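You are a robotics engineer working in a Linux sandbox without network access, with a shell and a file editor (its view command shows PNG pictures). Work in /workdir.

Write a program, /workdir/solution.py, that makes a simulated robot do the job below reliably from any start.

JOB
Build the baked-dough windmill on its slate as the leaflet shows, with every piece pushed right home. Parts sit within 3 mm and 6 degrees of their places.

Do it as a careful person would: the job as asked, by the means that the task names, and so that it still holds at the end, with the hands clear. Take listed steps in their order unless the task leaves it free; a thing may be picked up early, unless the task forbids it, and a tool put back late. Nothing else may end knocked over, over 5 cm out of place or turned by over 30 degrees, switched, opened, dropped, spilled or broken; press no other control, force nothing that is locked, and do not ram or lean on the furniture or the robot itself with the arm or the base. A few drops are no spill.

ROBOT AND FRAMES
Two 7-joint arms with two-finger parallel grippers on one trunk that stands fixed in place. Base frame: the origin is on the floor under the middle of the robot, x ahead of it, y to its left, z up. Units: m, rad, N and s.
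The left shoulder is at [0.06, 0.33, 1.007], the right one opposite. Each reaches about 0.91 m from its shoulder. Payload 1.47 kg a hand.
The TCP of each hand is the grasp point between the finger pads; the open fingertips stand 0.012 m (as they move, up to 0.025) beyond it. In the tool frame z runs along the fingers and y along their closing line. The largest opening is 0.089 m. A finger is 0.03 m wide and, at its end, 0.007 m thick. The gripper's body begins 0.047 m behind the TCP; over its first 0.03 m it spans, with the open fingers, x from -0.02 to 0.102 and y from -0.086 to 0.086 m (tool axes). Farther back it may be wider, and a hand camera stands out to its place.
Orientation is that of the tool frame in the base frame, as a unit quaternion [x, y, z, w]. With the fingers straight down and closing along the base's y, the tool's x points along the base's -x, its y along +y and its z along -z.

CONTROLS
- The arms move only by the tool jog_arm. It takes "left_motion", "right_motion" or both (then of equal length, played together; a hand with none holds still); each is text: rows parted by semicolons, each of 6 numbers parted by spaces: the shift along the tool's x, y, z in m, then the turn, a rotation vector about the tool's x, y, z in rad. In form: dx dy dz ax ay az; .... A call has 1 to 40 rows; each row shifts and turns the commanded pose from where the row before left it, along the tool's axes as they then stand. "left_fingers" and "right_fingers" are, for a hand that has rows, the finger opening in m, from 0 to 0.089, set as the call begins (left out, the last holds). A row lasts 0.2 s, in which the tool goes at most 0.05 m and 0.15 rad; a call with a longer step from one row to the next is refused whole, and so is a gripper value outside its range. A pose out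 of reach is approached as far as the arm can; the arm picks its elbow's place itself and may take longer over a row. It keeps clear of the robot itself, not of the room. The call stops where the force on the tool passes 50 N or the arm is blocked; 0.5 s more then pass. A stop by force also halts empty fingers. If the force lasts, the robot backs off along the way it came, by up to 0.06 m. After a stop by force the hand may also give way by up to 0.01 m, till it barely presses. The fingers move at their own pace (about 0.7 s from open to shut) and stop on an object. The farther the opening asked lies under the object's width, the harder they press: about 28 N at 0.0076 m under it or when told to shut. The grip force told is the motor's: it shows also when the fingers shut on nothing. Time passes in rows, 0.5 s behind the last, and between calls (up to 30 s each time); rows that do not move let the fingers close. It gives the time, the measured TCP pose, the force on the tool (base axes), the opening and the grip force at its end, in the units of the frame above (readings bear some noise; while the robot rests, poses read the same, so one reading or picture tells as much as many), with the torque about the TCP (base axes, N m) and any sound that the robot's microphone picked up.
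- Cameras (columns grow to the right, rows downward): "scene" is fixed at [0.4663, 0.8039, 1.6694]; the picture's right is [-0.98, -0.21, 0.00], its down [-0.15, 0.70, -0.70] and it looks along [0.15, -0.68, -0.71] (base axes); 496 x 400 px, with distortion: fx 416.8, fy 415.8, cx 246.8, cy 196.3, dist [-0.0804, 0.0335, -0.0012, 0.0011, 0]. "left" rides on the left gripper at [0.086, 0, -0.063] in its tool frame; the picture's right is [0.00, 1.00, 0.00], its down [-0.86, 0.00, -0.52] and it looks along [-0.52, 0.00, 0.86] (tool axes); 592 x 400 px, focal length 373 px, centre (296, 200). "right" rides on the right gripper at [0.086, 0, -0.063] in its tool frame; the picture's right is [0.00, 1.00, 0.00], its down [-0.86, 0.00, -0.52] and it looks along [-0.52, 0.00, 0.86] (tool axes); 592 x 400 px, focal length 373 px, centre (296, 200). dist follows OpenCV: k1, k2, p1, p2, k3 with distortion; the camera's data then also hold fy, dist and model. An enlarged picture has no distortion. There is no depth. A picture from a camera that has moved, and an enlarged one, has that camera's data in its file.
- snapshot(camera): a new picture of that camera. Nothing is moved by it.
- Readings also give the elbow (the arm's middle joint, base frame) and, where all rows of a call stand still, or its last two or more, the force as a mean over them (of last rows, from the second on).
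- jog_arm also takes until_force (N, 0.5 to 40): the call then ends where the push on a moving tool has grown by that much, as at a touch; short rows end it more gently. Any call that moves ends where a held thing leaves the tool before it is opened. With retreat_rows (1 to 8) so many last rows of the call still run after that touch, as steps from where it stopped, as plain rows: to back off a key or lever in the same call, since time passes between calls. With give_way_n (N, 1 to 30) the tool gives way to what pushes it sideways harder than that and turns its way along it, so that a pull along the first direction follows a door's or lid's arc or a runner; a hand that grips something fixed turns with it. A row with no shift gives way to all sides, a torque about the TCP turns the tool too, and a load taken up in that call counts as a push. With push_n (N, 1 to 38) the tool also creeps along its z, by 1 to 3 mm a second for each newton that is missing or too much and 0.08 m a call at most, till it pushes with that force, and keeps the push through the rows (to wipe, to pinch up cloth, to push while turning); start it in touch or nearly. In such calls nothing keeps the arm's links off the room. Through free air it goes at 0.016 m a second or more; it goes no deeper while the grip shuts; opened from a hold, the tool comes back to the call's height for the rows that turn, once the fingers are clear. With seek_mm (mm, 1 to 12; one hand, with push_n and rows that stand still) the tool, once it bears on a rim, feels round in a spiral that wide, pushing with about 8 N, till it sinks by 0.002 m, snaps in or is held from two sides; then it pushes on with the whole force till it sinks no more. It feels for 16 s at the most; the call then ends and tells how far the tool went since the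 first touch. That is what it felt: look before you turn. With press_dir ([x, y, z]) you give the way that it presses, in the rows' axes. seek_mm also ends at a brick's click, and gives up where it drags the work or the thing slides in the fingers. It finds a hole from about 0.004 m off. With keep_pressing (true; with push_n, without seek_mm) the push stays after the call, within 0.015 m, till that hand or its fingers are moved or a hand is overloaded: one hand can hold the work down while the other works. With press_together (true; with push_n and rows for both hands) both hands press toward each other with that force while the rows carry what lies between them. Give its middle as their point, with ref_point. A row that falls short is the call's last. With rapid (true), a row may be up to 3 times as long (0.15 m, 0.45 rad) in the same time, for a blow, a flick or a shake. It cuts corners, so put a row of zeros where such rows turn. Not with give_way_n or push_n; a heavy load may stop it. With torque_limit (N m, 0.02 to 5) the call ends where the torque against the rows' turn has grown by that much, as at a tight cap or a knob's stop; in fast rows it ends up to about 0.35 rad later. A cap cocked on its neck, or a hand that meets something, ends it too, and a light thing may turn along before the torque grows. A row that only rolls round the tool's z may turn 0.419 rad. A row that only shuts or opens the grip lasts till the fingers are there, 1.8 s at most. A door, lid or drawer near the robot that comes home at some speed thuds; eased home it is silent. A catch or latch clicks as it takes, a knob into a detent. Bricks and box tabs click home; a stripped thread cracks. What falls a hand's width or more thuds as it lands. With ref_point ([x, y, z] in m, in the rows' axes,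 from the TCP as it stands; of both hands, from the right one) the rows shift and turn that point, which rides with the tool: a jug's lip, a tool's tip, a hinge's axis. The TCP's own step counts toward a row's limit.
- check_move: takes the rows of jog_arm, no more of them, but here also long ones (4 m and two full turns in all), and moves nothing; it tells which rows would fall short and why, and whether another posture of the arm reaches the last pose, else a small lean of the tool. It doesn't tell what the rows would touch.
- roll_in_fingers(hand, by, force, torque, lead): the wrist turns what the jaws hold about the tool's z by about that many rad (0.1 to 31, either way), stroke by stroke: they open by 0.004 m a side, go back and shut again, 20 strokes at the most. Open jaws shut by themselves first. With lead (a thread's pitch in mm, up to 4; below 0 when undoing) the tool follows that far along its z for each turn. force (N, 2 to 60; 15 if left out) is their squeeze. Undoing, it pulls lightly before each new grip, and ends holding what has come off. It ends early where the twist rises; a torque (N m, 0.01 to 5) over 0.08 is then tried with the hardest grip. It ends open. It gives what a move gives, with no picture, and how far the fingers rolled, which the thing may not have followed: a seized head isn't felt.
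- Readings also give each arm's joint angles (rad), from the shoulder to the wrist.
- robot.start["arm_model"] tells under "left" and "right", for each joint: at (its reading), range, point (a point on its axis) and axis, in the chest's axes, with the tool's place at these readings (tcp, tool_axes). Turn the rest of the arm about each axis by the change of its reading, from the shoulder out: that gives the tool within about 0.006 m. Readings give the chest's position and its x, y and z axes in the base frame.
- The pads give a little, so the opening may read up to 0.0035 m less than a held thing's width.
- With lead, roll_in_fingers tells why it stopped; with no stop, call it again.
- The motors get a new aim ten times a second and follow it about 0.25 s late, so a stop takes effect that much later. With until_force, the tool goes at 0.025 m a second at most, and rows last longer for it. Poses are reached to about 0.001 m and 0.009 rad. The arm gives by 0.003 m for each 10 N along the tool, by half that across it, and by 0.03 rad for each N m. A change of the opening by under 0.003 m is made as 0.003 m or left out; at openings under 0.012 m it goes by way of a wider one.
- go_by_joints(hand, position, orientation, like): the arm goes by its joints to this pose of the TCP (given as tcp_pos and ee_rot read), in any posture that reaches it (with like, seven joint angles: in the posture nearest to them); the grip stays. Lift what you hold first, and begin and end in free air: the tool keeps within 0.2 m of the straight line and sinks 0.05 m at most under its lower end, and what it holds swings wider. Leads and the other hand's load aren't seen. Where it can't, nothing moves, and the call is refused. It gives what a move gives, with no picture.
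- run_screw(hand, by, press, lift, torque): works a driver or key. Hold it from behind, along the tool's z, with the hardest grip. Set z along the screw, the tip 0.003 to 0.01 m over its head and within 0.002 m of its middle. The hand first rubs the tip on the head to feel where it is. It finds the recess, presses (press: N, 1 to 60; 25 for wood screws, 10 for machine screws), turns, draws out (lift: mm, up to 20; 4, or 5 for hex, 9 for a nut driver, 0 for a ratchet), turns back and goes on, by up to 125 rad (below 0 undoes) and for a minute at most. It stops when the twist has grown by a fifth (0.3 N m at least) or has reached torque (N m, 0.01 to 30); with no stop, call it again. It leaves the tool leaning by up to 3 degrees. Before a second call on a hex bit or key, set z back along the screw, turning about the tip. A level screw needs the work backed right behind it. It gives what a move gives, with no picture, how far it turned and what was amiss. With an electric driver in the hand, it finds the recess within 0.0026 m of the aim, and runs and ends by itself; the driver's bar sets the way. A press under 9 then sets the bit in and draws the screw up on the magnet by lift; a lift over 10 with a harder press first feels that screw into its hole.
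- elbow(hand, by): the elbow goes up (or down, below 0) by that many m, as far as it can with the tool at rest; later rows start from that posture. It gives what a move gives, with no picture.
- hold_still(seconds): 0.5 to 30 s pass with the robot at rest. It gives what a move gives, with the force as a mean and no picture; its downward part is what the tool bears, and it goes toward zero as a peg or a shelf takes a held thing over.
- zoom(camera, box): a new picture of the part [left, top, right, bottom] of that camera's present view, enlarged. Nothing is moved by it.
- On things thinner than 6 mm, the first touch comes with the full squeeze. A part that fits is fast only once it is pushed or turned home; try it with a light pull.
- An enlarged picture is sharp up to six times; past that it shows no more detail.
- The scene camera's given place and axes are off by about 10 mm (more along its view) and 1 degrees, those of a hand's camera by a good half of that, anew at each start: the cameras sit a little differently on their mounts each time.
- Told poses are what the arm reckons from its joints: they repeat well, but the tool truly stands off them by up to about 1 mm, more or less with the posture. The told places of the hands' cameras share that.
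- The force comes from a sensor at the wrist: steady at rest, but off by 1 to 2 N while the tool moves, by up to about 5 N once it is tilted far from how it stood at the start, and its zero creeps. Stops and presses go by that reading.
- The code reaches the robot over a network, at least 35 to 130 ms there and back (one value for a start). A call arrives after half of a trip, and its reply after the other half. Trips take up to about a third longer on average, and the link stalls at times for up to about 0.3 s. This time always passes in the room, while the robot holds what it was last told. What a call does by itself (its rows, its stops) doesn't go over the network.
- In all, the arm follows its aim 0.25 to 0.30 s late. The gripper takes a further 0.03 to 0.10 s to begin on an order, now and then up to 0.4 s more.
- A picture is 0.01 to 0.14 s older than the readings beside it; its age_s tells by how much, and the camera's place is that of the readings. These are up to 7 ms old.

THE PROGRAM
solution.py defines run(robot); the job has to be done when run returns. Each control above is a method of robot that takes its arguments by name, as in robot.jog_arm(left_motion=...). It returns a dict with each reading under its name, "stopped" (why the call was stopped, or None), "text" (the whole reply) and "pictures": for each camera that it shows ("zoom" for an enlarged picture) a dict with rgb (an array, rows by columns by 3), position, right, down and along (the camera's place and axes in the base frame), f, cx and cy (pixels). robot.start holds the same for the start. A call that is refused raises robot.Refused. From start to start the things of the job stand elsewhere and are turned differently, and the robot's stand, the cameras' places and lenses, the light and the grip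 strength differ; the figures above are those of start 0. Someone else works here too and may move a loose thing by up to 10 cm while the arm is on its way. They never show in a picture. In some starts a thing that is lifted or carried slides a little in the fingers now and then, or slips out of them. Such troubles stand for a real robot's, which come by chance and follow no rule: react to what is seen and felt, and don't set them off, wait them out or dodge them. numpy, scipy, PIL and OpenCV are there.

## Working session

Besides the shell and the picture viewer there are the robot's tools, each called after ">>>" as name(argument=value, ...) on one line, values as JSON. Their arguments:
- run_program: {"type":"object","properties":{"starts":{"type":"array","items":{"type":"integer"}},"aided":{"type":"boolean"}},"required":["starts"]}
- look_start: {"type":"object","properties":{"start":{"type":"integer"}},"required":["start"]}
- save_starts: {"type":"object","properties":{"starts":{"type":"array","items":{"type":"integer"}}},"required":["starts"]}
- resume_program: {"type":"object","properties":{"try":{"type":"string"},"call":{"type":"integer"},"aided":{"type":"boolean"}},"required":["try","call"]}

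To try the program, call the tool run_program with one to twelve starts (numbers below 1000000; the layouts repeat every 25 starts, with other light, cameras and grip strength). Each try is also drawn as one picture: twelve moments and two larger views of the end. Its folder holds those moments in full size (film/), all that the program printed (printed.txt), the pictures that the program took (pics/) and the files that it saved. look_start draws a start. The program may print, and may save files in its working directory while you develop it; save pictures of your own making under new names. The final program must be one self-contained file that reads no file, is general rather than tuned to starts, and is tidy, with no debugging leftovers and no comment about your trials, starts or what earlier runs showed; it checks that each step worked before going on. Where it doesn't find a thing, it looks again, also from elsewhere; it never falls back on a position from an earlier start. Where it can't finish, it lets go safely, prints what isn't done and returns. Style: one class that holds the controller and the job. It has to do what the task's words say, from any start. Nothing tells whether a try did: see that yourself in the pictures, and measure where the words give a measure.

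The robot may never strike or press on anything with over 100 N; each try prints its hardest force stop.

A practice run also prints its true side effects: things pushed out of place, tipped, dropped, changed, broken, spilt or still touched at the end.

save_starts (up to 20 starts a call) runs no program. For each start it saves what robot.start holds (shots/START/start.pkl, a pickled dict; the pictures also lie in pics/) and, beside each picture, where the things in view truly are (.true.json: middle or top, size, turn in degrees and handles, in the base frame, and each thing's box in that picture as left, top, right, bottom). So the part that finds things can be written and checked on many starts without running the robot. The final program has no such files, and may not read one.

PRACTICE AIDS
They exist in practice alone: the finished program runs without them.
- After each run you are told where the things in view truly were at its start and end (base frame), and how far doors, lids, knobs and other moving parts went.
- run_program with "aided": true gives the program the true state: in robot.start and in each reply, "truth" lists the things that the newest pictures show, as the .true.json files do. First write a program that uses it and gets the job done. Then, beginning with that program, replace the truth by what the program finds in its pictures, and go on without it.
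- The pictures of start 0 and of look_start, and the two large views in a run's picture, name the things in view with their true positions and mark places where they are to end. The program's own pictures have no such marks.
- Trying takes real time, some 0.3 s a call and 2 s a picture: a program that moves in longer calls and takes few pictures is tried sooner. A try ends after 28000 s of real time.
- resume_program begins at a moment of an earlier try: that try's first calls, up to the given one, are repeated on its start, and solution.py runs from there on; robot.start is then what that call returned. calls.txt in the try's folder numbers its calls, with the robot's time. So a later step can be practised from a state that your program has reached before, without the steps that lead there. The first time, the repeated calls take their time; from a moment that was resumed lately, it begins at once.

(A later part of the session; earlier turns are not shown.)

```bash
cd /workdir && cat src/a_geom.py src/b_arm.py
```

```text
"""Builds the baked-dough windmill on its slate, in the order of the leaflet."""
from functools import lru_cache
from itertools import islice, product
from types import SimpleNamespace

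import cv2
import numpy as np
from scipy.spatial import ConvexHull, KDTree
from scipy.spatial.transform import Rotation

MM = 0.001
DEG = np.pi / 180
X, Y, Z = np.eye(3)
RANDOM = np.random.default_rng(0)
cv2.setNumThreads(1)


# ---------------------------------------------------------------- poses

def pose(place=(0, 0, 0), turn=(0, 0, 0)):
    """4 x 4 poses from places and rotation vectors."""
    place, turn = np.broadcast_arrays(np.asarray(place, float), np.asarray(turn, float))
    out = np.tile(np.eye(4), (*place.shape[:-1], 1, 1))
    out[..., :3, :3] = Rotation.from_rotvec(turn.reshape(-1, 3).copy()).as_matrix().reshape(*place.shape, 3)
    out[..., :3, 3] = place
    return out


def framed(place, x, y, z):
    """A pose from its place and its three axes."""
    return pose(place, Rotation.from_matrix(np.column_stack([x, y, z])).as_rotvec())


def at_mm(x, y, z):
    return pose(np.array([x, y, z]) * MM)


def spin(axis, degrees):
    return pose(turn=np.multiply.outer(np.radians(degrees), axis))


def shifted(frame, by):
    return pose(by) @ frame


def inv(frame):
    out = frame.copy()
    out[..., :3, :3] = frame[..., :3, :3].swapaxes(-1, -2)
    out[..., :3, 3] = -np.einsum('...ij,...j->...i', out[..., :3, :3], frame[..., :3, 3])
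    return out


def apply(frame, points):
    return np.asarray(points) @ frame[..., :3, :3].swapaxes(-1, -2) + (frame[..., None, :3, 3] if frame.ndim > 2 else frame[:3, 3])


def length(vectors):
    return np.sqrt(np.einsum('...i,...i', vectors, vectors))


def unit(vectors):
    return vectors / np.maximum(length(vectors), 1e-12)[..., None]


def turn_of(frame):
    return Rotation.from_matrix(frame[..., :3, :3]).as_rotvec()


def nudged(frame, about, change):
    """Poses shifted and turned about a point by six numbers each."""
    return pose(about + change[..., :3], change[..., 3:]) @ pose(-about) @ frame


def upright(up):
    """The least turn that brings a direction to the vertical."""
    axis = np.cross(up, Z)
    return pose(turn=(unit(axis) if length(axis) > 1e-6 else X) * np.arccos(np.clip(up[2], -1, 1)))


def levelled(frame, height):
    """A pose set upright at a height."""
    return pose([*frame[:2, 3], height], Z * np.arctan2(frame[1, 0], frame[0, 0]))


def directions(count):
    """Evenly spread unit vectors."""
    z = 1 - (2 * np.arange(count) + 1) / count
    angles = np.arange(count) * np.pi * (3 - np.sqrt(5))
    return np.column_stack([np.sqrt(1 - z * z) * np.cos(angles), np.sqrt(1 - z * z) * np.sin(angles), z])


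# ---------------------------------------------------------------- shapes (given in mm)

def solid(corners, colour=None, ragged=False):
    """A convex body with its face planes and edges; a ragged one has no clean outline."""
    hull = ConvexHull(np.asarray(corners, float) * MM)
    edges = []
    for i, (face, beside) in enumerate(zip(hull.simplices, hull.neighbors)):
        for k, j in enumerate(beside):
            one, other = hull.equations[i, :3], hull.equations[j, :3]
            if j > i and one @ other < 0.9999 and not ragged:
                edges.append((*hull.points[np.delete(face, k)], one, other))
    planes = hull.equations[np.unique(hull.equations.round(5), axis=0, return_index=True)[1]]
    return SimpleNamespace(corners=hull.points[hull.vertices], planes=planes, edges=edges, colour=colour,
                           faces=hull.points[hull.simplices], normals=hull.equations[:, :3])


def box(xs, ys, zs):
    """The corners of a box; a single number is a width about zero."""
    return np.array(list(product(*[(-s / 2, s / 2) if np.isscalar(s) else s for s in (xs, ys, zs)])), float)


def block(xs, ys, zs, colour=None):
    return solid(box(xs, ys, zs), colour)


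def ring(radius, z, sides, centre=(0, 0)):
    """A circle, or a square or octagon that measures radius from its middle to its sides."""
    angles = (np.arange(sides) + 0.5) * 2 * np.pi / sides
    reach = radius / np.cos(np.pi / sides) if sides <= 8 else radius
    return np.column_stack([centre[0] + reach * np.cos(angles), centre[1] + reach * np.sin(angles), np.full(sides, z)])


def turned(profile, colour=None, sides=24, centre=(0, 0), ragged=False):
    """A convex body about the z axis, from (radius, z) pairs."""
    return solid(np.vstack([ring(r, z, sides, centre) for r, z in profile]), colour, ragged)


def slab(outline, axis, span, colour=None, ragged=False):
    """A convex outline drawn out along an axis."""
    return solid(np.vstack([np.insert(np.asarray(outline, float), axis, s, axis=1) for s in span]), colour, ragged)


def gap_to(body, points):
    """How far points lie outside a convex body, at the least (below zero: inside)."""
    return (np.tensordot(body.planes[:, :3], points, (1, -1)).T + body.planes[:, 3]).T.max(axis=0)


def inside(solids, holes, points):
    filled = np.any([gap_to(s, points) < 0 for s in solids], axis=0)
    return filled & ~np.any([gap_to(h, points) < 0 for h in holes], axis=0) if holes else filled


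def along_edge(a, b, spacing):
    count = max(1, round(length(b - a) / spacing))
    return [(*(a + (b - a) * (i + 0.5) / count), *unit(b - a)) for i in range(count)]


def shape(solids, holes=(), lines=(), spacing=2.0):
    """Solids less holes, with points along all edges and over the skin; lines are painted loops."""
    rows = np.array([(*sample, *one, *other, one @ other < 0.5) for body in (*solids, *holes)
                     for a, b, one, other in body.edges for sample in along_edge(a, b, spacing * MM)])
    angles = (np.arange(16) + 0.37) * np.pi / 8
    round_edge = np.cos(angles)[:, None] * rows[:, None, 6:9] + np.sin(angles)[:, None] * np.cross(rows[:, 3:6], rows[:, 6:9])[:, None]
    filled = inside(solids, holes, rows[:, None, :3] + 0.2 * MM * round_edge).sum(axis=1)
    rows = rows[(filled > 0) & np.where(rows[:, 12] > 0, (filled < 16) & (filled != 8), filled <= 8)]
    painted = [(*sample, *np.zeros(6), 1) for loop in lines for a, b in zip(loop * MM, np.roll(loop, 1, axis=0) * MM)
               for sample in along_edge(a, b, spacing * MM)]
    rows = np.vstack([rows, *painted])
    skin, normals, colours = [], [], []
    for body in solids:
        areas = length(np.cross(*(body.faces[:, 1:] - body.faces[:, :1]).swapaxes(0, 1))) / 2
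        picks = RANDOM.choice(len(areas), int(areas.sum() / (2 * spacing * MM) ** 2) + 4, p=areas / areas.sum())
        points = np.einsum('ni,nij->nj', RANDOM.dirichlet(np.ones(3), len(picks)), body.faces[picks])
        outward = body.normals[picks]
        bare = ~inside(solids, holes, points + 0.2 * MM * outward) & inside(solids, holes, points - 0.2 * MM * outward)
        skin.append(points[bare])
        normals.append(outward[bare])
        colours += [body.colour] * bare.sum()
    corners = np.vstack([s.corners for s in solids])
    middle = (corners.min(axis=0) + corners.max(axis=0)) / 2
    return SimpleNamespace(solids=list(solids), holes=list(holes), points=rows[:, :3], along=rows[:, 3:6], one=rows[:, 6:9],
                           other=rows[:, 9:12], sharp=rows[:, 12] > 0, skin=np.vstack(skin), normals=np.vstack(normals),
                           colours=np.array(colours), corners=corners, feet=corners[ConvexHull(corners).vertices], middle=middle, radius=length(corners - middle).max(),
                           cloud=np.vstack([rows[::2 if spacing < 3 else 1, :3], *skin, corners]), aspects=None)


def crossing(body, points, rays, margin):
    """Where rays enter and leave a convex body."""
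    slope = body.planes[:, :3] @ rays.T + 1e-12
    at = (margin - body.planes[:, 3:] - body.planes[:, :3] @ points.T) / slope
    return np.where(slope < 0, at, -np.inf).max(axis=0), np.where(slope < 0, np.inf, at).min(axis=0)


def hides(form, points, eye, margin=-0.05 * MM):
    """Which points the shape hides from the eye; all in the shape's own frame."""
    hidden = np.zeros(len(points), bool)
    rays = unit(eye - points)
    near = length(np.cross(form.middle - points, rays)) < form.radius + abs(margin)
    points, rays = points[near], rays[near]
    if len(points):
        gaps = [crossing(h, points, rays, 0.1 * MM) for h in form.holes]
        for body in form.solids:
            first, last = crossing(body, points, rays, margin)
            first, last = np.maximum(first, 0.2 * MM), np.minimum(last, length(eye - points))
            met = last > first
            for begin, end in gaps:
                met &= ~((begin <= first) & (end >= last))
            hidden[near] |= met
    return hidden


def stances(form, alike, tilt=0.0):
    """The turns in which a shape rests on a flat top, and does so still when that is tilted by some angle."""
    filling = RANDOM.uniform(form.corners.min(axis=0), form.corners.max(axis=0), (20000, 3))
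    centre = filling[inside(form.solids, form.holes, filling)].mean(axis=0)
    hull, ups = solid(form.corners / MM), []
    for plane in hull.planes:
        round_foot = apply(inv(upright(-plane[:3])), np.column_stack([ring(tilt, 0, 12)[:, :2], np.full(12, -1)]))
        feet = centre - (plane[:3] @ centre + plane[3]) * round_foot
        if gap_to(hull, feet).max() < 0.02 * MM and all((alike[:, :3, :3] @ -plane[:3] @ up).max() < np.cos(8 * DEG) for up in ups):
            ups.append(-plane[:3])
    return [upright(up) for up in ups]


# ---------------------------------------------------------------- arm

def arm_model(start, hand):
    told = start['arm_model'][hand]
    chest = framed(start['chest position'], *start['chest axes'])
    arm = SimpleNamespace(at=np.array(told['at']), limits=np.array(told['range']), points=apply(chest, told['point']),
                          axes=unit(np.array(told['axis']) @ chest[:3, :3].T), tool=chest @ framed(told['tcp'], *told['tool_axes']))
    tool, points, axes = (part[0] for part in forward(arm, np.zeros((1, 7))))
    arm.at, arm.tool, arm.points, arm.axes = np.zeros(7), tool, points, axes
    arm.shoulder, arm.sense = points[1], np.sign(axes.sum(axis=1))
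    return arm


def forward(arm, angles):
    """Tool poses, joint places and joint axes for rows of joint angles."""
    frames = np.tile(np.eye(4), (len(angles), 1, 1))
    points, axes = [], []
    for point, axis, change in zip(arm.points, arm.axes, (angles - arm.at).T):
        points.append(frames[:, :3, :3] @ point + frames[:, :3, 3])
        axes.append(frames[:, :3, :3] @ axis)
        step = np.tile(np.eye(4), (len(angles), 1, 1))
        step[:, :3, :3] = Rotation.from_rotvec(change[:, None] * axis).as_matrix()
        step[:, :3, 3] = point - step[:, :3, :3] @ point
        frames = frames @ step
    return frames @ arm.tool, np.stack(points, axis=1), np.stack(axes, axis=1)


def posture(arm, tools):
    """Elbow-up joint angles for tool poses, and the room (m) that each leaves to full stretch."""
    upper, fore = arm.points[3] - arm.shoulder, arm.points[5] - arm.points[3]
    hand = arm.tool[:3, 3] - arm.points[5]
    long_upper, long_fore = np.linalg.norm(upper), np.linalg.norm(fore)
    along = tools[:, :3, 2]
    foot = tools[:, :3, 3] - hand[2] * along - arm.shoulder
    inward = -foot
    for _ in range(12):
        wrist = foot - hand[0] * unit(inward - along * (inward * along).sum(axis=1, keepdims=True))
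        far = np.linalg.norm(wrist, axis=1)
        swing = np.arctan2(wrist[:, 1], wrist[:, 0])
        span = np.clip(far, 0.1, long_upper + long_fore - 1e-6)
        bend = np.arccos((span ** 2 - long_upper ** 2 - long_fore ** 2) / (2 * long_upper * long_fore))
        lean = np.arccos(wrist[:, 2] / far) - np.arctan2(long_fore * np.sin(bend), long_upper + long_fore * np.cos(bend))
        pitch = lean + bend - np.arctan2(fore[0], fore[2])
        forearm = Rotation.from_euler('ZY', np.column_stack([swing, pitch])).as_matrix()
        inward = -forearm[:, :, 2]
    rest = forearm.swapaxes(1, 2) @ tools[:, :3, :3] @ arm.tool[:3, :3].T
    roll = np.arctan2(rest[:, 1, 2], rest[:, 0, 2])
    flex = np.arccos(np.clip(rest[:, 2, 2], -1, 1))
    twist = np.arctan2(rest[:, 2, 1], -rest[:, 2, 0])
    lean = lean - np.arctan2(upper[0], upper[2])
    angles = np.column_stack([swing, lean, 0 * lean, pitch - lean, roll, flex, twist]) * arm.sense
    return angles, long_upper + long_fore - far


def miss(tools, goals):
    return np.concatenate([goals[:, :3, 3] - tools[:, :3, 3], turn_of(goals[:, :3, :3] @ tools[:, :3, :3].swapaxes(1, 2))], axis=1)


def follow(arm, angles, goals):
    """One least-motion step of the joints toward the goals, as the arm itself makes it."""
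    tools, points, axes = forward(arm, angles)
    rates = np.concatenate([np.cross(axes, tools[:, None, :3, 3] - points), axes], axis=2)
    pull = np.linalg.solve(rates.swapaxes(1, 2) @ rates + 1e-5 * np.eye(6), miss(tools, goals)[..., None])
    return angles + (rates @ pull)[..., 0]


def at_ease(arm, angles, goals):
    """Whether postures meet their goals well within the limits and clear of the arm's own foot."""
    tools, points, _ = forward(arm, angles)
    error = miss(tools, goals)
    wrist = points[:, 5] - arm.shoulder
    return ((np.linalg.norm(error[:, :3], axis=1) < 0.004) & (np.linalg.norm(error[:, 3:], axis=1) < 0.02)
            & np.all((angles > arm.limits[:, 0] + 0.12) & (angles < arm.limits[:, 1] - 0.12), axis=1)
            & (angles[:, 3] < 2.75) & (angles[:, 5] > 0.15) & (angles[:, 5] < 2.7)
            & (np.linalg.norm(wrist[:, :2], axis=1) > np.where(wrist[:, 2] < 0.1, 0.2, 0.14)))
```

```bash
cd /workdir && cat src/c_parts.py src/f_plan.py
```

```text
# ---------------------------------------------------------------- the kit
# Every piece is drawn as it is mounted: z points away from its seat, y to the back of the mill.

TABLE = 0.74
HOLE = 10.5
TOWER = np.array([0, 25, 0]) * MM


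def tab(colour):
    return solid(np.vstack([box(30, 8, (0, -6.5)), box(27, 6, (-9, -9))]), colour)


def slot(x, y, z=0, across=False):
    wide, deep = (4.6, 15.6) if across else (15.6, 4.6)
    return block((x - wide, x + wide), (y - deep, y + deep), (z - HOLE, z))


def bore(x, y, radius, z=0, depth=HOLE):
    return turned([(radius, z - depth), (radius, z)], centre=(x, y))


def rounded(wide, deep, radius):
    arc = ring(radius, 0, 24)[:, :2]
    return arc + np.sign(arc) * (np.array([wide, deep]) / 2 - radius)


def wall(wide, patches):
    return shape([block(wide - 0.8, 7.6, (0, 51.8), 'brown'), tab('brown')] + [slab(p, 1, (-4.1, 4.1), 'dark') for p in patches])


def window(x):
    return [(x - 7, 20), (x + 7, 20), (x - 7, 36), (x + 7, 36)]


def fence():
    pickets = [slab([(x - 3.4, 0), (x + 3.4, 0), (x - 3.4, 29), (x + 3.4, 29), (x, 33.6)], 1, (-3.6, 3.6), 'gold')
               for x in np.arange(-25, 26, 12.5)]
    return shape([block(61, 8, (0, 6), 'gold'), block(61, 5.5, (18.2, 25), 'gold'), tab('gold')] + pickets)


def peg(wide, foot, colour):
    return turned([(wide / 2, foot), (wide / 2, foot + 8.5), (wide / 2 - 1.5, foot + 11)], colour, 4)


def storey(foot, socket, wide, colour):
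    return shape([turned([(foot / 2 - 0.2, 0.2), (foot / 2 - 4.1, 29.8)], colour, 8), peg(wide, 29.8, colour)],
                 [block(socket + 1.2, socket + 1.2, (0.2, 12))])


def roof():
    dome = turned([(28, 0), (28, 29.8), (20, 41), (10, 48)], 'dark', 8)
    fan = slab(ring(18, 0, 16, (62, 30))[:, :2], 0, (-6, 6), 'brown', ragged=True)
    return shape([dome, block(14, (28, 59.6), (9.2, 23), 'dark'), fan],
                 [block(23.2, 23.2, (0, 12)), block(11.2, (-28, 16), (14.4, 25.6)), bore(0, 0, 4.5, 48, 15)],
                 [np.insert(ring(half, 0, 4, (0, 20))[:, :2], 1, -28.4, axis=1) for half in (6.4, 7.7)])


def sail(colour):
    solids, holes = [turned([(15.8, 0.1), (15.8, 9.9)], colour, 32), block(196, 7.5, (1.8, 8.2), colour)], [block(11.2, 11.2, (0.1, 9.9))]
    for s in (-1, 1):
        solids.append(block((31 * s, 97 * s), (0, 28.8 * s), (2.8, 7.2), colour))
        holes += [block((s * x, s * (x + 8.8)), (s * y, s * (y + 8.8)), (2.8, 7.2)) for x in 34.8 + 12.45 * np.arange(5) for y in (4.3, 16.7)]
    return shape(solids, holes)


def piece(form, folds, grips, flips=False, sunk=None):
    """A kind of piece: its shape, the turns that leave it alike, where it may be held, how deep its foot goes into a hole."""
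    alike = spin(Z, np.arange(folds) * 360 / folds)
    if flips:
        alike = np.vstack([alike, alike @ pose(form.middle) @ spin(X, 180) @ pose(-form.middle)])
    return SimpleNamespace(form=form, alike=alike, grips=grips, sunk=sunk, stances=stances(form, alike), steady=stances(form, alike, 0.17), holds=None)


def grip(axis, xs, ys, zs, cost=0.0, turns=(0,)):
    """Two opposite faces of a box that the pads may press, closing along an axis."""
    return [SimpleNamespace(axis=axis, corners=box(xs, ys, zs) * MM, cost=cost, turn=spin(Z, t)) for t in turns]


def kit():
    door = [(-12, 2), (12, 2)] + [(12 * np.cos(a), 28 + 12 * np.sin(a)) for a in np.linspace(0, np.pi, 9)]
    base = shape([slab(rounded(236, 176, 16), 2, (-12, 0), 'brown'), block(250, 190, (-22, -12), 'slate')],
                 [slot(0, y) for y in (61, -11, -25)] + [slot(x, 25, across=True) for x in (-36, 36)]
                 + [slot(x, -70) for x in (-72, 72)] + [bore(-90, 30, 9.6), bore(90, 58, 15.6), bore(90, -2, 15.6)], spacing=3)
    step = shape([block(35.5, (-11.6, 7.6), (0, 6.6), 'gold'), block(35.5, (-2.2, 7.6), (6.6, 13.4), 'gold'), tab('gold')], spacing=1.5)
    sack = shape([turned([(13, 0), (15, 3), (15, 23), (13, 26.5), (5, 33.5)], 'flour'), turned([(7.2, 33.5), (7.2, 37)], 'dark', 16),
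                  turned([(5, 36), (10.5, 42.8)], 'flour', 16, ragged=True)], spacing=1.5)
    sheaf = shape([turned([(9, 0), (9, 30)], 'brown'), turned([(10.5, 30), (10.5, 33)], 'dark'), turned([(9, 33), (15, 55)], 'brown'),
                   turned([(16, 55), (19.5, 62), (20, 70), (12, 73)], 'gold', 16, ragged=True)], spacing=1.5)
    finial = shape([turned([(4, 0), (4, 14)], 'gold', 16), turned([(4, 14), (8.5, 18), (8.5, 26.5), (2, 36)], 'gold')], spacing=1)
    deck = shape([turned([(28, -9), (31, -5), (31, 0)], 'gold', 4), turned([(59.8, 0), (59.8, 7)], 'gold', 8), peg(36, 7, 'gold')],
                 lines=[ring(r, 7.4, 8) for r in (54.5, 57.5)], spacing=2.5)
    axle = shape([turned([(3.5, -42), (4.9, -39.5), (4.9, 51.5), (3.5, 54)], 'brown', 4), block(17.6, 17.6, (0.2, 11.8), 'brown')], spacing=1.5)
    cap = shape([turned([(13, 0.2), (13, 9.8)], 'brown', 32)], [block(11.2, 11.2, (0.2, 9.8))], spacing=1)
    wide_wall = grip(1, 78, 8, (0, 52)) + grip(0, 80, 6, (0, 52), 1.0)
    hub = grip(1, 1, 32, (0, 10)) + grip(1, 1, 32, (0, 10), 0.3, (-60, -45, -30, -15, 15, 30, 45, 60))
    return {
        'base': piece(base, 1, []),
        'rack': piece(shape([block(208, 199, (-14, 0), 'wood')], spacing=4), 2, []),
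        'two-window wall': piece(wall(80, [window(-18), window(18)]), 2, wide_wall, sunk=0),
        'door wall': piece(wall(80, [door]), 2, wide_wall, sunk=0),
        'one-window wall': piece(wall(63, [window(0)]), 2, grip(1, 60, 8, (0, 52)) + grip(0, 62.8, 6, (0, 52), 1.0), sunk=0),
        'flour sack': piece(sack, 24, grip(1, 1, 30, (3, 23))),
        'doorstep': piece(step, 1, grip(0, 36, (-8, 7), (0, 12)) + grip(1, 34, (-12, 8), (0, 6), 0.3)
                          + grip(2, 27, (-2, 3), (-9, 14), 0.6), sunk=0),
        'wheat sheaf': piece(sheaf, 24, grip(1, 1, 39.5, (58, 71)) + grip(1, 1, 18, (2, 29), 0.5), sunk=HOLE),
        'picket fence': piece(fence(), 2, grip(1, 56, 7.5, (0, 29)) + grip(0, 62, 6, (0, 24), 1.0), sunk=0),
        'gallery deck': piece(deck, 4, grip(1, 34, 36, (7, 15.5)) + grip(1, 56, 62, (-5, 0), 1.5)),
        'large storey': piece(storey(72, 36, 30, 'brown'), 4, grip(1, 28, 30, (30, 38.5)) + grip(1, 26, 71, (1, 12), 1.5)),
        'medium storey': piece(storey(64, 30, 25, 'brown'), 4, grip(1, 23, 25, (30, 38.5)) + grip(1, 23, 63, (1, 12), 1.5)),
        'small storey': piece(storey(56, 25, 22, 'brown'), 4, grip(1, 20, 22, (30, 38.5)) + grip(1, 20, 55, (1, 12), 1.5)),
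        'roof': piece(roof(), 1, grip(0, 56, 23, (0, 30))),
        'finial': piece(finial, 24, grip(1, 1, 17, (18, 27)), sunk=HOLE),
        'axle': piece(axle, 4, grip(1, 16, 18, (0, 12)), flips=True),
        'dark sail': piece(sail('dark'), 2, hub),
        'light sail': piece(sail('gold'), 2, hub),
        'hub cap': piece(cap, 4, grip(1, 1, 26, (0, 10), 0, range(0, 90, 15)), flips=True),
    }


def leaflet():
    """The pieces in their order: each with what carries it, its seat on that, and how far (mm) it goes in."""
    across = spin(Z, 90)
    return [('two-window wall', 'base', at_mm(0, 61.5, 0), 9), ('door wall', 'base', at_mm(0, -11.5, 0), 9),
            ('one-window wall', 'base', at_mm(-36.3, 25, 0) @ across, 52), ('one-window wall', 'base', at_mm(36.3, 25, 0) @ across, 52),
            ('flour sack', 'base', at_mm(90, 58, -HOLE), HOLE), ('flour sack', 'base', at_mm(90, -2, -HOLE), HOLE),
            ('doorstep', 'base', at_mm(0, -25, 0), 9), ('wheat sheaf', 'base', at_mm(-90, 30, -HOLE), HOLE),
            ('picket fence', 'base', at_mm(-72, -70, 0), 9), ('picket fence', 'base', at_mm(72, -70, 0), 9),
            ('gallery deck', 'base', at_mm(0, 25, 52), 9), ('large storey', 'gallery deck', at_mm(0, 0, 7), 11),
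            ('medium storey', 'large storey', at_mm(0, 0, 30), 11), ('small storey', 'medium storey', at_mm(0, 0, 30), 11),
            ('roof', 'small storey', at_mm(0, 0, 30), 11), ('finial', 'roof', at_mm(0, 0, 34.6), 14),
            ('axle', 'roof', at_mm(0, -28, 20) @ spin(X, 90), 42), ('dark sail', 'axle', at_mm(0, 0, 12), 42),
            ('light sail', 'axle', at_mm(0, 0, 22) @ across, 32), ('hub cap', 'axle', at_mm(0, 0, 32), 22)]


# ---------------------------------------------------------------- grasps and paths

SPHERE = directions(500)
PLAY = 9
BACK_OFF = at_mm(0, 0, -70)


def holds(kind):
    """The ways to hold a piece: tool poses in its frame, the widths between the pads, costs, and groups that point alike."""
    if kind.holds is None:
        rows, heads, spans = [], [], []
        for grip, angle in product(kind.grips, range(0, 360, 15)):
            low, high = grip.corners.min(axis=0), grip.corners.max(axis=0)
            closing, width = np.eye(3)[grip.axis], (high - low)[grip.axis]
            forward_axis = apply(spin(closing, angle), np.roll(closing, 1))
            frame = grip.turn @ framed((low + high) / 2, np.cross(closing, forward_axis), closing, forward_axis)
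            both = [frame @ pose(-Z * 0.018) @ spin(Z, turn) for turn in (0, 180)]
            fresh = []
            for flip, head in enumerate(both):
                if not any(np.abs(kind.alike @ head - known).max(axis=(1, 2)).min() < 1e-5 and span == width for known, span in zip(heads, spans)):
                    fresh.append((len(heads), flip))
                    heads.append(head)
                    spans.append(width)
            lines = [[0] if c else np.linspace(a, b, int((b - a) / MM) + 1) for a, b, c in zip(low, high, closing)]
            face = apply(inv(frame) @ grip.turn, np.stack(np.meshgrid(*lines), axis=-1).reshape(-1, 3))[:, ::2]
            x, y, z = apply(inv(frame), kind.form.cloud).T
            middle = apply(inv(frame), kind.form.middle)[::2]
            for side in np.array([0, -4, 4, -8, 8, -11, 11, -15, 15]) * MM if fresh else ():
                under = face[np.abs(face[:, 0] - side) < 13 * MM]
                if len(under) < 8:
                    continue
                wider = (np.abs(x - side) < 16.5 * MM) & (np.abs(np.abs(y) - width / 2 - 11 * MM) < 10 * MM)
                deepest = min(z[wider].min(initial=1) - 1.3 * MM, z[np.abs(x - side) < 28 * MM].min() + 50 * MM,
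                              under[:, 1].max() - 1.2 * MM, under[:, 1].min() + 24 * MM)
                for end in deepest - np.array([0, 1.5, 3, 4.5, 6.5, 9, 12, 15]) * MM:
                    patch = under[under[:, 1] < end - MM]
                    if len(patch) >= 6 and end - patch[:, 1].min() > 4.9 * MM:
                        cost = (grip.cost + 0.6 * np.log(max(1, 14 * MM / (end - patch[:, 1].min()))) + 0.4 * np.log(max(1, 6 * MM / length(patch.std(axis=0))))
                                + abs(patch[:, 0].mean() - side) / 0.04 + length(patch.mean(axis=0) - middle) / 0.12)
                        rows += [(number, side * (1 - 2 * flip), end - tip(width), width, cost) for number, flip in fresh]
        group, side, depth, widths, costs = np.array(rows).T
        group, heads = group.astype(int), np.array(heads)
        tools = heads[group] @ pose(np.column_stack([side, 0 * side, depth + 0.018]))
        _, first, group = np.unique(group, return_index=True, return_inverse=True)
        kind.holds = SimpleNamespace(tools=tools, widths=widths, costs=costs, group=group, heads=tools[first], spans=widths[first])
    return kind.holds


def openings(width):
    """The openings (mm) between which the fingers go on a thing of some width."""
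    narrow = round(width / MM)
    return min(89, narrow + PLAY), narrow


def nearness(form, frame, cloud, within=0.03):
    """The least gap between a shape at a pose and a cloud of points."""
    points = apply(inv(frame), cloud)
    points = points[np.all((points > form.corners.min(axis=0) - within) & (points < form.corners.max(axis=0) + within), axis=1)]
    return min(gap_to(body, points).min(initial=within) for body in form.solids)


def effort(arm, tools):
    """How awkward tool poses are for an arm; endless where it cannot reach them."""
    angles, room = posture(arm, tools)
    costs = (np.clip(1 - room / 0.03, 0, 1) + 2 * np.maximum(np.abs(angles[:, 6]) - 2.3, 0) + 0.05 * np.abs(angles[:, 6])
             + 0.2 * np.abs(angles[:, 4]) + np.maximum(0.6 - angles[:, 5], 0) + 2 * np.maximum(angles[:, 3] - 2.4, 0))
    inboard = tools[:, 1, 3] * np.sign(arm.shoulder[1]) < -0.22
    return np.where(at_ease(arm, angles, tools) & (room > 0.006) & (np.abs(angles[:, 6]) < 2.8) & ~inboard, costs, np.inf)


def straight(start, end, stride=0.035):
    """The poses of a straight move, one for each row."""
    turn = turn_of(inv(start) @ end)
    count = max(1, int(np.ceil(max(length((end - start)[:3, 3]) / stride, length(turn) / 0.12))))
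    shares = np.arange(1, count + 1)[:, None] / count
    return pose(shares * (end - start)[:3, 3]) @ start @ pose(turn=shares * turn)


def swing(arm, start, end):
    """The poses on the way that the joints take evenly, kept from sagging."""
    (first, last), _ = posture(arm, np.array([start, end]))
    count = int(np.abs(last - first).max() / 0.1) + 2
    path = forward(arm, first + np.linspace(0, 1, count)[1:, None] * (last - first))[0]
    path[:, 2, 3] = np.maximum(path[:, 2, 3], min(start[2, 3], end[2, 3]))
    path[-1] = end
    return np.vstack([straight(a, b, 0.045) for a, b in zip([start, *path], path)])


def postures_along(arm, angles, path):
    """The postures that an arm takes on a path, or None where it would not keep up."""
    rows = []
    for goal in path:
        angles = follow(arm, follow(arm, angles, goal[None]), goal[None])
        rows.append(angles[0])
    return np.array(rows) if at_ease(arm, np.array(rows), path)[len(rows) // 8:].all() else None


def limbs(arm, angles):
    """Points along the arm from the elbow to the fingers, for rows of joint angles."""
    tools, points, _ = forward(arm, angles)
    joints = np.concatenate([points[:, [3, 5]], apply(tools, [(0, 0, -0.22), (0, 0, -0.04), (0.07, 0, -0.07)])], axis=1)
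    return np.concatenate([joints[:, :-1] + share * np.diff(joints, axis=1) for share in (0.25, 0.5, 0.75, 1)], axis=1)


def crowding(gaps):
    """What it costs to work with so little room."""
    return np.where(gaps > MM, 2 * np.clip(1 - (gaps - MM) / (7 * MM), 0, 1) ** 2, np.inf)


def viewpoints(target, ways, distance):
    """Tool poses whose camera looks at a target along each of some ways, rolled all round."""
    right = unit(np.cross(ways, X + 2 * Z))
    cameras = np.array([framed(target - distance * w, r, np.cross(w, r), w) for w, r in zip(ways, right)])
    return cameras[:, None] @ spin(Z, np.arange(0, 360, 15)) @ inv(CAMERA)


def slanting(heading, degrees):
    """For each direction of view, the cost of being off one that leans from straight down toward a heading."""
    return 4 * np.arccos(SPHERE @ apply(spin(Z, heading) @ spin(Y, -degrees), -Z))


def nearest_alike(kind, frame, wanted):
    """Of the poses in which a piece looks the same, the one that is turned most like a wanted one."""
    frames = frame @ kind.alike
    return frames[np.einsum('nij,ij->n', frames[:, :3, :3], wanted[:3, :3]).argmax()]


def offset(kind, frame, wanted):
    """How far (m) and by what angle a piece is off a wanted pose."""
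    frame = nearest_alike(kind, frame, wanted)
    angle = length(turn_of(inv(wanted) @ frame)) if len(kind.alike) < 24 else np.arccos(min(1, frame[:3, 2] @ wanted[:3, 2]))
    return length(apply(frame, kind.form.middle) - apply(wanted, kind.form.middle)), angle
```

```bash
cd /workdir && cat src/d_sight.py src/e_hunt.py
```

```text
# ---------------------------------------------------------------- gripper

CAMERA = framed([0.086, 0, -0.063], Y, [-0.8566, 0, -0.516], [-0.516, 0, 0.8566])


FINGER_EDGES = np.array([[(-14.6, 0, -5), (-14.6, 0, -25)], [(-11, -0.25, -1.2), (11, -0.25, -1.2)],
                         [(15, 2.6, -0.8), (15, 6, -0.8)], [(15.6, 7.2, -4), (15.6, 7.2, -12)]]) * MM


def tip(opening):
    """How far the fingertips stand beyond the TCP."""
    return np.sqrt(0.055 ** 2 - (0.035465 - (0.0887 - opening) / 2) ** 2) - 0.030039


def finger_solids(opening):
    inner, end = opening / 2 / MM, tip(opening) / MM
    solids = []
    for s in (-1, 1):
        for ys, half, front in (((0, 1.7), 15, end - 1.2), ((1.7, 6.5), 15.6, end)):
            outline = [(-half, end - 40), (half, end - 40)] + [(side * (half - 3 + 3 * np.cos(a)), front - 3 + 3 * np.sin(a))
                                                                for side in (-1, 1) for a in np.linspace(0, np.pi / 2, 3)]
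            solids.append(slab(outline, 1, [s * (inner + y) for y in ys]))
        solids.append(solid(box(16, (s * inner, s * (inner + 14)), (end - 44, end - 8)), ragged=True))
    return solids


@lru_cache(maxsize=None)
def fingers(opening):
    return shape(finger_solids(opening))


@lru_cache(maxsize=None)
def gripper(wide, narrow):
    """The room that the whole hand takes up while its fingers go between two openings (mm)."""
    inner, outer, end = narrow / 2, wide / 2, tip(narrow * MM) / MM
    pads = [block(31.2, (s * inner, s * (outer + 6.7)), (end - 40, end - 3)) for s in (-1, 1)]
    pads += [solid(np.vstack([box(across, (s * inner, s * (outer + 6.7)), (z, z)) for across, z in ((31.2, end - 3), (26, end))])) for s in (-1, 1)]
    backs = [block(16, (s * inner, s * (outer + 14)), (end - 46, end - 8)) for s in (-1, 1)]
    links = [solid(np.vstack([box(28, (s * inner, s * (outer + 20)), (end - 42, end - 42)), box(28, (s * 14, s * (53 + 0.75 * outer)), (-60, -46)),
                              box(28, (s * inner, s * (53 + 0.75 * outer)), (-40, -40))])) for s in (-1, 1)]
    body = solid(np.vstack([box(50, 104, (-47, -75)), box(76, 104, (-110, -150))]))
    solids = [*pads, *backs, *links, body, block((-55, -25), 60, (-130, -70)), block((25, 112), 50, (-95, -47)),
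              turned([(47, -150), (47, -290)], sides=12)]
    corners = np.vstack([s.corners for s in solids])
    return SimpleNamespace(solids=solids, holes=[], corners=corners, middle=np.array([0, 0, -0.13]), radius=0.18)


# ---------------------------------------------------------------- pictures

def view_of(picture, hand, place, opening, lenses):
    """The picture of a hand whose TCP is at a place; lenses holds how each camera truly sits and how it shows the dough."""
    tool = framed(place, picture['right'], picture['down'], picture['along']) @ pose(turn=-turn_of(CAMERA))
    image = cv2.GaussianBlur(np.asarray(picture['rgb'], np.float32), (0, 0), 0.8)
    return SimpleNamespace(hand=hand, told=tool @ CAMERA, tool=tool, lenses=lenses, opening=opening, image=image, focal=picture['f'],
                           centre=np.float32([picture['cx'], picture['cy']]) - 0.5, size=np.array(image.shape[1::-1]), maps=None,
                           screens=[(fingers(round(opening, 3)), tool, 2.5 * MM)])


def camera(view):
    return view.told @ view.lenses[view.hand].mount


def pixels(view, points):
    """Where points in the camera's frame appear."""
    return view.centre + view.focal * points[..., :2] / np.maximum(points[..., 2:], 1e-3)


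def in_picture(view, spots, border=4):
    return np.all((spots > border) & (spots < view.size - 1 - border), axis=-1)


def sampled(image, spots):
    flat = spots.reshape(-1, spots.shape[-2], 2).astype(np.float32)
    return cv2.remap(image, flat[..., 0], flat[..., 1], cv2.INTER_LINEAR, borderMode=cv2.BORDER_REPLICATE).reshape(*spots.shape[:-1], -1)


def outline(form, eye, most=2000):
    """The edge samples of a shape that an eye in the shape's frame sees."""
    rays = eye - form.points
    index = np.flatnonzero(form.sharp | ((rays * form.one).sum(axis=1) * (rays * form.other).sum(axis=1) < 0))
    index = index[::len(index) // most + 1]
    return index[~hides(form, form.points[index], eye)]


def unhidden(view, points, others):
    """Which points of the room the picture shows, past the fingers and other things."""
    eye = camera(view)
    seen = in_picture(view, pixels(view, apply(inv(eye), points)))
    rays = unit(points - eye[:3, 3])
    for form, frame, margin in others:
        way = apply(frame, form.middle) - eye[:3, 3]
        near = seen & (way @ way - (rays @ way) ** 2 < (form.radius + abs(margin)) ** 2)
        if near.any():
            back = inv(frame)
            seen[near] = ~hides(form, apply(back, points[near]), apply(back, eye[:3, 3]), margin)
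    return seen


def sighting(view, form, frame, others, most=2000):
    """The edge points of a thing that a picture should show, with their directions."""
    index = outline(form, apply(np.linalg.inv(frame), camera(view)[:3, 3]), most)
    index = index[unhidden(view, apply(frame, form.points[index]), others)]
    return SimpleNamespace(view=view, points=form.points[index], along=form.along[index])


def merged(view, sightings):
    """One sighting in the room's frame from several, each with its thing's pose."""
    return SimpleNamespace(view=view, points=np.vstack([np.zeros((0, 3))] + [apply(frame, seen.points) for seen, frame in sightings]),
                           along=np.vstack([np.zeros((0, 3))] + [seen.along @ frame[:3, :3].T for seen, frame in sightings]))


def finger_sighting(view):
    ends = FINGER_EDGES + [0, view.opening / 2, tip(view.opening)]
    rows = np.array([sample for side in (-1, 1) for a, b in ends * [1, side, 1] for sample in along_edge(a, b, 0.5 * MM)])
    rows = rows[in_picture(view, pixels(view, apply(inv(camera(view)) @ view.tool, rows[:, :3])), 10)]
    return SimpleNamespace(view=view, points=rows[:, :3], along=rows[:, 3:])


def projected(view, points, along):
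    """Pixels and unit normals of edge points in the camera's frame."""
    spots = pixels(view, points)
    ahead = unit(pixels(view, points + 0.1 * MM * along) - spots)
    return spots, np.stack([-ahead[..., 1], ahead[..., 0]], axis=-1)


def nearest_edges(view, spots, normals, reach):
    """How far across each spot the picture has an edge, in pixels, and how clear that edge is (0 to 1)."""
    steps = np.arange(-np.ceil(reach) - 1, np.ceil(reach) + 1.1, 0.5)
    line = spots[:, None] + steps[:, None] * normals[:, None]
    profile = sum(sampled(view.image, line + k * (normals[:, None, ::-1] * [1, -1])) for k in (-1.5, 0, 1.5)) / 3
    slope = length(profile[:, 2:] - profile[:, :-2])
    contrast = slope / (profile[:, 1:-1].mean(axis=2) + 30)
    peaks = (slope[:, 1:-1] >= slope[:, 2:]) & (slope[:, 1:-1] > slope[:, :-2])
    merit = peaks * np.sqrt(np.minimum(contrast[:, 1:-1], 0.3)) * np.exp(-(steps[2:-2] / reach) ** 2)
    row, best = np.arange(len(spots)), merit.argmax(axis=1) + 1
    before, at, after = (slope[row, best + k] for k in (-1, 0, 1))
    between = np.clip(0.25 * (before - after) / np.minimum(before - 2 * at + after, -1e-6), -0.5, 0.5)
    return steps[best + 1] + between, peaks.any(axis=1) / (1 + (0.06 / (contrast[row, best] + 1e-6)) ** 2)


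def best_slide(view, spots, normals, reach):
    """The shift, of up to reach pixels, that lays most of some edge points on edges."""
    some = slice(None, None, len(spots) // 300 + 1)
    layers = np.rint(np.arctan2(-normals[some, 0], normals[some, 1]) * 8 / np.pi).astype(int) % 8
    shifts = spots_within([-reach] * 2, [reach + 1] * 2, max(2, reach // 16)).reshape(-1, 2)
    marks = looked_up(view, evidence(view, shadow_of(view, []), max(2, reach / 10)), layers, *(spots[some].T[:, None] + shifts.T[..., None])).mean(axis=1)
    return shifts[np.argmax(marks - 0.06 * (length(shifts) / reach) ** 2)]


def adjust(sightings, placing, spread, reaches, numbers, expected=0):
    """Fits numbers, within about spread of what is expected, so that placing(numbers) lays each sighting on its picture's edges.

    There is one round for each reach (pixels); with a wide one, each sighting is first slid as a whole.
    """
    for sweep in reaches:
        reach = sweep if sweep < 16 else 6
        frames = placing(numbers)
        trials = [placing(numbers + 1e-6 * one) for one in np.eye(len(spread))]
        rates, errors, weights = [np.zeros((0, len(spread)))], [[]], [[]]
        for i, seen in enumerate(sightings):
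            if len(seen.points):
                spots, normals = projected(seen.view, apply(frames[i], seen.points), seen.along @ frames[i][:3, :3].T)
                slide = best_slide(seen.view, spots, normals, sweep) if sweep > reach else np.zeros(2)
                offsets, clarity = nearest_edges(seen.view, spots + slide, normals, reach)
                moved = pixels(seen.view, apply(np.array([t[i] for t in trials]), seen.points))
                rates.append(((moved - spots) * normals).sum(axis=2).T / 1e-6)
                errors.append(offsets + normals @ slide)
                weights.append(clarity * min(1, 60 / len(spots)) / 0.6 ** 2)
        rates, errors, weights = np.vstack(rates), np.concatenate(errors), np.concatenate(weights)
        step = np.zeros(len(spread))
        for scale in (sweep, *[0.35 * reach] * 4) if sweep > reach else [0.35 * reach] * 4:
            trust = weights / (1 + ((errors - rates @ step) / scale) ** 2)
            firmness = (rates.T * trust) @ rates + np.diag(1 / spread ** 2)
            step = np.linalg.solve(firmness, (rates.T * trust) @ errors - (numbers - expected) / spread ** 2)
        numbers = numbers + step
    return numbers


def agreement(sightings, frames):
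    """How well edges that should show do show (0 to 1), and how many should."""
    marks = [[]]
    for seen, frame in zip(sightings, frames):
        if len(seen.points):
            offsets, clarity = nearest_edges(seen.view, *projected(seen.view, apply(frame, seen.points), seen.along @ frame[:3, :3].T), 1.5)
            marks.append(clarity * np.exp(-(offsets / 1.3) ** 2))
    marks = np.concatenate(marks)
    return marks.sum() / (len(marks) + 5), len(marks)


def refine(views, form, frame, spread, reaches, others=()):
    """The pose near a given one at which a shape fits the pictures best, how well it fits, and the number of its edge points in view."""
    about = apply(frame, form.middle)
    backs = [inv(camera(view)) for view in views]
    seen = [sighting(view, form, frame, [*view.screens, *others], 400) for view in views]
    numbers = adjust(seen, lambda change: [back @ nudged(frame, about, change) for back in backs], np.asarray(spread), reaches, np.zeros(6))
    frame = nudged(frame, about, numbers)
    return frame, *agreement(seen, [back @ frame for back in backs])


# ---------------------------------------------------------------- finding things

# Brightness, redness and yellowness (logarithms) against the dough of the base, with their spreads.
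COLOURS = {'brown': [(-0.2, -0.03, 0.07), (0.55, 0.1, 0.19)], 'gold': [(0.25, -0.26, 0.31), (0.55, 0.11, 0.055)],
           'dark': [(-0.55, -0.05, -0.08), (0.4, 0.12, 0.15)], 'flour': [(0.45, -0.36, 0.21), (0.5, 0.08, 0.055)],
           'slate': [(-0.6, -0.38, 0.1), (0.45, 0.12, 0.11)], 'board': [(0.5, -0.35, 0.21), (0.35, 0.05, 0.05)],
           'wood': [(0.25, -0.19, 0.2), (0.4, 0.07, 0.06)]}
USUAL_DOUGH = np.array([135.0, 80.0, 46.0])
ASPECTS = directions(160).astype(np.float32)
UNKNOWN = 0.4


def tint(rgb, dough):
    red, green, blue = np.moveaxis(np.log((rgb + 5) / (dough + 5)), -1, 0)
    return np.stack([(red + green + blue) / 3, red - green, green - blue - 1.3 * (red - green)], axis=-1)


def colour_match(tints, colour):
    mean, spread = np.array(COLOURS[colour], np.float32)
    return np.exp(-0.25 * length((tints - mean) / spread) ** 3)


def shadow_of(view, others):
    """The part of a picture that the fingers and other things take up."""
    mask = np.zeros(view.size[::-1], np.uint8)
    for form, frame, margin in [*view.screens, *others]:
        local = inv(camera(view)) @ frame
        for body in form.solids if margin >= 0 else ():
            points = apply(local, body.corners)
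            if points[:, 2].min() > 0.01:
                hull = cv2.convexHull(pixels(view, points).round().astype(np.int32))
                cv2.fillConvexPoly(mask, hull, 1)
                cv2.polylines(mask, [hull], True, 1, max(1, round(2 * margin * view.focal / points[:, 2].mean())))
    return mask


def evidence(view, shadow, slack):
    """Maps of a picture, in hundredths above or below not knowing: edges in eight directions, spread by slack pixels, then the colours."""
    if view.maps is None:
        slopes = [cv2.Sobel(view.image, cv2.CV_32F, *axis) / 8 for axis in ((1, 0), (0, 1))]
        across = np.array([length(-np.sin(a) * slopes[0] + np.cos(a) * slopes[1]) for a in np.arange(8, dtype=np.float32) * np.pi / 8])
        contrast = np.maximum(across - np.roll(across, 4, axis=0), 1e-3) / (view.image.mean(axis=2) + 30)
        tints = tint(view.image, np.float32(view.lenses[view.hand].dough))
        edges, colours, view.maps = 1 / (1 + (0.06 / contrast) ** 2), [colour_match(tints, c) for c in COLOURS], []
        for _ in range(4):
            near = [cv2.GaussianBlur(cv2.dilate(e, cv2.getStructuringElement(cv2.MORPH_CROSS, (3, 3))), (0, 0), 0.7) for e in edges]
            view.maps.append(np.int8(100 * (np.array([1.15 * n - 0.4 * cv2.blur(n, (13, 13)) for n in near] + colours) - UNKNOWN)))
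            edges = [cv2.dilate(e, np.ones((2, 2), np.uint8), anchor=(0, 0))[::2, ::2] for e in edges]
            colours = [cv2.resize(c, edges[0].shape[::-1], interpolation=cv2.INTER_AREA) for c in colours]
    level = int(np.clip(np.log2(slack / 1.1), 0, 3))
    clear = np.pad(shadow[::2 ** level, ::2 ** level][1:-1, 1:-1] == 0, 1)
    return view.maps[level] * clear


def looked_up(view, maps, layers, columns, rows):
    scale = np.float32(maps.shape[2] / view.size[0])
    columns, rows = (np.clip((at + np.float32(0.5)) * scale, 0, size - 1).astype(np.int32) for at, size in zip((columns, rows), maps.shape[:0:-1]))
    return maps.take((layers * maps.shape[1] + rows) * maps.shape[2] + columns) * np.float32(0.01)


def spread_over(index, weights, count):
    """A fixed number of picks, each as often as its weight asks."""
    return index[np.searchsorted(np.cumsum(weights) / weights.sum(), (np.arange(count) + 0.5) / count)] if len(index) else np.zeros(count, int)


def aspects(form):
    """For each direction of view: 40 edge points that a shape shows, 16 coloured points, points just along those edges; and the colours."""
    if form.aspects is None:
        rows = []
        for way in ASPECTS:
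            eye = form.middle + 0.3 * way
            edge, face = outline(form, eye, 140), np.flatnonzero(form.normals @ way > 0.1)
            face = spread_over(face, form.normals[face] @ way, 40)
            face = face[~hides(form, form.skin[face], eye)]
            edge, face = spread_over(edge, length(np.cross(form.along[edge], way)) + 1e-6, 40), spread_over(face, np.ones(len(face)), 16)
            points = np.vstack([form.points[edge], form.skin[face], form.points[edge] + MM * form.along[edge]])
            rows.append((np.insert(points, 3, 1, axis=1).T, [8 + list(COLOURS).index(c) for c in form.colours[face]]))
        form.aspects = [np.array(part, kind) for part, kind in zip(zip(*rows), (np.float32, np.int32))]
    return form.aspects


def likeness(view, shadow, form, frames, step):
    """How much a picture speaks for (above zero) or against a shape at each of many poses, good to about a step."""
    points, layers = aspects(form)
    back, marks = np.float32(inv(camera(view))), np.zeros(len(frames))
    lens = np.float32([[view.focal, 0, view.centre[0], 0], [0, view.focal, view.centre[1], 0], [0, 0, 1, 0]]) @ back
    middles = (np.float32(frames).reshape(-1, 4) @ np.float32([*form.middle, 1])).reshape(-1, 4)
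    x, y, depth = lens @ middles.T
    reach = 0.5 * form.radius * view.focal
    shown = np.flatnonzero((depth > 0.05) & (np.minimum(x, y) > -reach) & (x < view.size[0] * depth + reach) & (y < view.size[1] * depth + reach))
    if len(shown):
        maps = evidence(view, shadow, 0.6 * step * view.focal / np.median(depth[shown]))
        for rows in np.array_split(shown, len(shown) // 1000 + 1):
            some = np.float32(frames[rows])
            which = (np.einsum('nij,ni->nj', some[:, :3, :3], np.float32(camera(view)[:3, 3]) - middles[rows, :3]) @ ASPECTS.T).argmax(axis=1)
            x, y, depth = (lens @ some @ points[which]).swapaxes(0, 1)
            x, y = x / depth, y / depth
            slant = np.int32(np.arctan2(y[:, 56:] - y[:, :40], x[:, 56:] - x[:, :40]) * np.float32(8 / np.pi) + np.float32(8.5)) & 7
            found = looked_up(view, maps, np.hstack([slant, layers[which]]), x[:, :56], y[:, :56])
            edges, colours = found[:, :40].mean(axis=1), found[:, 40:].mean(axis=1)
            marks[rows] = 0.4 * edges + 0.2 * colours + 0.4 * np.minimum(edges, colours)
    return marks


def grain(form):
    """The step in which a shape is looked for."""
    return np.clip(form.radius / 7, 4 * MM, 8 * MM)


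def unlike(kind, frames, count, apart):
    """Of many poses, the numbers of the first few of which no two put the piece in nearly the same place."""
    probes = kind.form.middle + kind.form.radius * np.vstack([0 * X, X, Y, Z]) * 0.7
    kept, left, points = [], np.arange(len(frames)), apply(frames, probes)
    while len(left) and len(kept) < count:
        kept.append(left[0])
        twins = apply(frames[left[0]] @ kind.alike, probes)
        near = length(points[left, 0] - twins[0, 0]) < 2 * apart
        near[near] = length(points[left[near], None] - twins).max(axis=2).min(axis=1) < apart
        left = left[~near]
    return np.array(kept)


def search(views, kind, frames, spread, others):
    """The poses, best first with their marks, that grow out of many guesses when they are laid on the pictures."""
    form, step, spread = kind.form, grain(kind.form), np.asarray(spread)
    shadows = [shadow_of(view, others) for view in views]
    for share, count in ((1, 40), (0.5, 16), (0.25, 5)):
        marks = sum(likeness(view, shadow, form, frames, share * step) for view, shadow in zip(views, shadows))
        order = np.argsort(-marks)[:3000]
        order = order[unlike(kind, frames[order], count, step * 1.2)]
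        best = np.float64(frames[order])
        jitter = RANDOM.normal(size=(len(best), 50, 6)) * np.minimum(spread, 0.5 * share * step / np.array([1, 1, 1, *[form.radius] * 3]))
        frames = np.vstack([best, *nudged(best[:, None], apply(best, form.middle[None]), jitter)])
    fits = []
    for frame in best[marks[order] >= marks[order[0]] - 0.4 * abs(marks[order[0]])]:
        middles = np.array([apply(inv(camera(view)) @ frame, form.middle) for view in views])
        nearest = [views[i] for i in np.argsort(middles[:, 2]) if in_picture(views[i], pixels(views[i], middles[i]), -10)][:5]
        reach = np.clip(0.3 * step * views[0].focal / middles[:, 2].mean(), 2.5, 8)
        frame, mark, _ = refine(nearest, form, pose(frame[:3, 3], turn_of(frame)), np.minimum(spread, [3 * MM] * 3 + [0.15] * 3), (reach, 0.7 * reach, 2, 1.5), others)
        fits.append((colouring(nearest, form, frame, others) * mark, frame))
    return sorted(fits, key=lambda fit: -fit[0])


def colours_seen(view, form, frame, others):
    """The picture's colours on the skin of a shape, and the colours that it has there."""
    points = apply(frame, form.skin)
    seen = (unit(camera(view)[:3, 3] - points) * (form.normals @ frame[:3, :3].T)).sum(axis=1) > 0.3
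    seen[seen] = unhidden(view, points[seen], [*view.screens, *others, (form, frame, -0.05 * MM)])
    spots = pixels(view, apply(inv(camera(view)), points[seen]))
    return sampled(view.image, spots) if len(spots) else np.zeros((0, 3)), form.colours[seen]


def colouring(views, form, frame, others):
    """How well the colours fit (0 to 1)."""
    marks = [[0]]
    for view in views:
        rgb, colours = colours_seen(view, form, frame, others)
        marks += [colour_match(tint(rgb[colours == c], view.lenses[view.hand].dough), c) for c in set(colours)]
    return min(1, np.concatenate(marks).mean() / 0.6)


def headings(kind, stance):
    """A stance turned every way about the vertical, as finely as the search needs."""
    folds = max(1, np.sum(kind.alike[:, :3, :3] @ stance[2, :3] @ stance[2, :3] > 0.999))
    count = int(np.ceil(2 * np.pi / folds * length(apply(stance, kind.form.corners - kind.form.middle)[:, :2]).max() / (1.3 * grain(kind.form))))
    return spin(Z, np.arange(count) * 360 / folds / count) @ stance


def likely_spots(views, form, spots, ground, others):
    """Spots, the likeliest first, over which the pictures show edges and the colours of a shape."""
    names, counts = np.unique(form.colours, return_counts=True)
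    layers = [8 + list(COLOURS).index(name) for name in names[counts > 0.2 * counts.sum()]]
    middles, marks, seen = np.column_stack([spots, ground(spots) + min(np.ptp(form.corners[:, 2]) / 2, 0.02)]), 0, 0.7
    for view in views:
        points, shadow = apply(inv(camera(view)), middles), shadow_of(view, others)
        size = np.clip(np.median(np.ptp(form.corners, axis=0)), 0.016, 0.04) * view.focal / max(0.05, np.median(points[:, 2]))
        maps = evidence(view, shadow, size / 5)
        span = (max(3, round(size * maps.shape[2] / view.size[0])),) * 2
        clear = maps.any(axis=0)
        edges, colours = (cv2.blur(np.float32(maps[rows].max(axis=0) + 100 * UNKNOWN) * clear, span) for rows in (slice(8), layers))
        shown = np.minimum(edges / 50, 1) * np.minimum(colours / 70, 1) ** 2
        marks = marks + looked_up(view, (100 * shown * clear)[None], 0, *pixels(view, points).T)
        seen = seen + looked_up(view, 100 * clear[None], 0, *pixels(view, points).T)
    return spots[np.argsort(-marks / seen)[:max(1, np.sum(marks > 0.08 * seen))]]


def lying(form, turns, spots, ground):
    """Poses of a shape, in given turns, resting at the first of some spots."""
    spots = spots[:max(1, 50000 // len(turns))]
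    frames = np.repeat(np.float32(turns @ pose(-form.middle))[:, None], len(spots), axis=1)
    for row in frames:
        feet = apply(row[0], form.feet)
        feet = feet[np.argsort(feet[:, 2])[:max(4, min(24, np.sum(feet[:, 2] < feet[:, 2].min() + 13 * MM)))]]
        row[:, :3, 3] += np.column_stack([spots, (ground(spots[:, None] + feet[:, :2]) - feet[:, 2]).max(axis=1)])
    return frames.reshape(-1, 4, 4)


def on_board(spots):
    return np.full(spots.shape[:-1], TABLE + 0.012)


def spots_within(low, high, step):
    return np.stack(np.meshgrid(*(np.arange(a, b, step) for a, b in zip(low, high)), indexing='ij'), axis=-1)


def find_board(views, around, top):
    """The pale board under everything: its shape and pose."""
    spots = spots_within(around - [0.4, 0.6], around + [0.3, 0.6], 2 * MM)
    pale = seen = 0
    for view in views:
        where = pixels(view, apply(inv(camera(view)), np.insert(spots, 2, top, axis=-1)))
        clear = in_picture(view, where) & (sampled(np.float32(shadow_of(view, [])), where)[..., 0] < 0.5)
        pale = pale + clear * colour_match(tint(sampled(view.image, where), view.lenses[view.hand].dough), 'board')
        seen = seen + clear
    mask = cv2.morphologyEx(np.uint8(pale > 0.35 * seen), cv2.MORPH_OPEN, np.ones((3, 3), np.uint8))
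    _, labels, stats, _ = cv2.connectedComponentsWithStats(mask)
    patches = 1 + np.flatnonzero(stats[1:, cv2.CC_STAT_AREA] > 0.1 * stats[1:, cv2.CC_STAT_AREA].max())
    centre, size, angle = cv2.minAreaRect(np.float32(spots[np.isin(labels, patches)] / MM))
    return shape([block(*np.add(size, 1), (-12, 0), 'board')], spacing=6), pose([*np.multiply(centre, MM), top], Z * angle * DEG)
```

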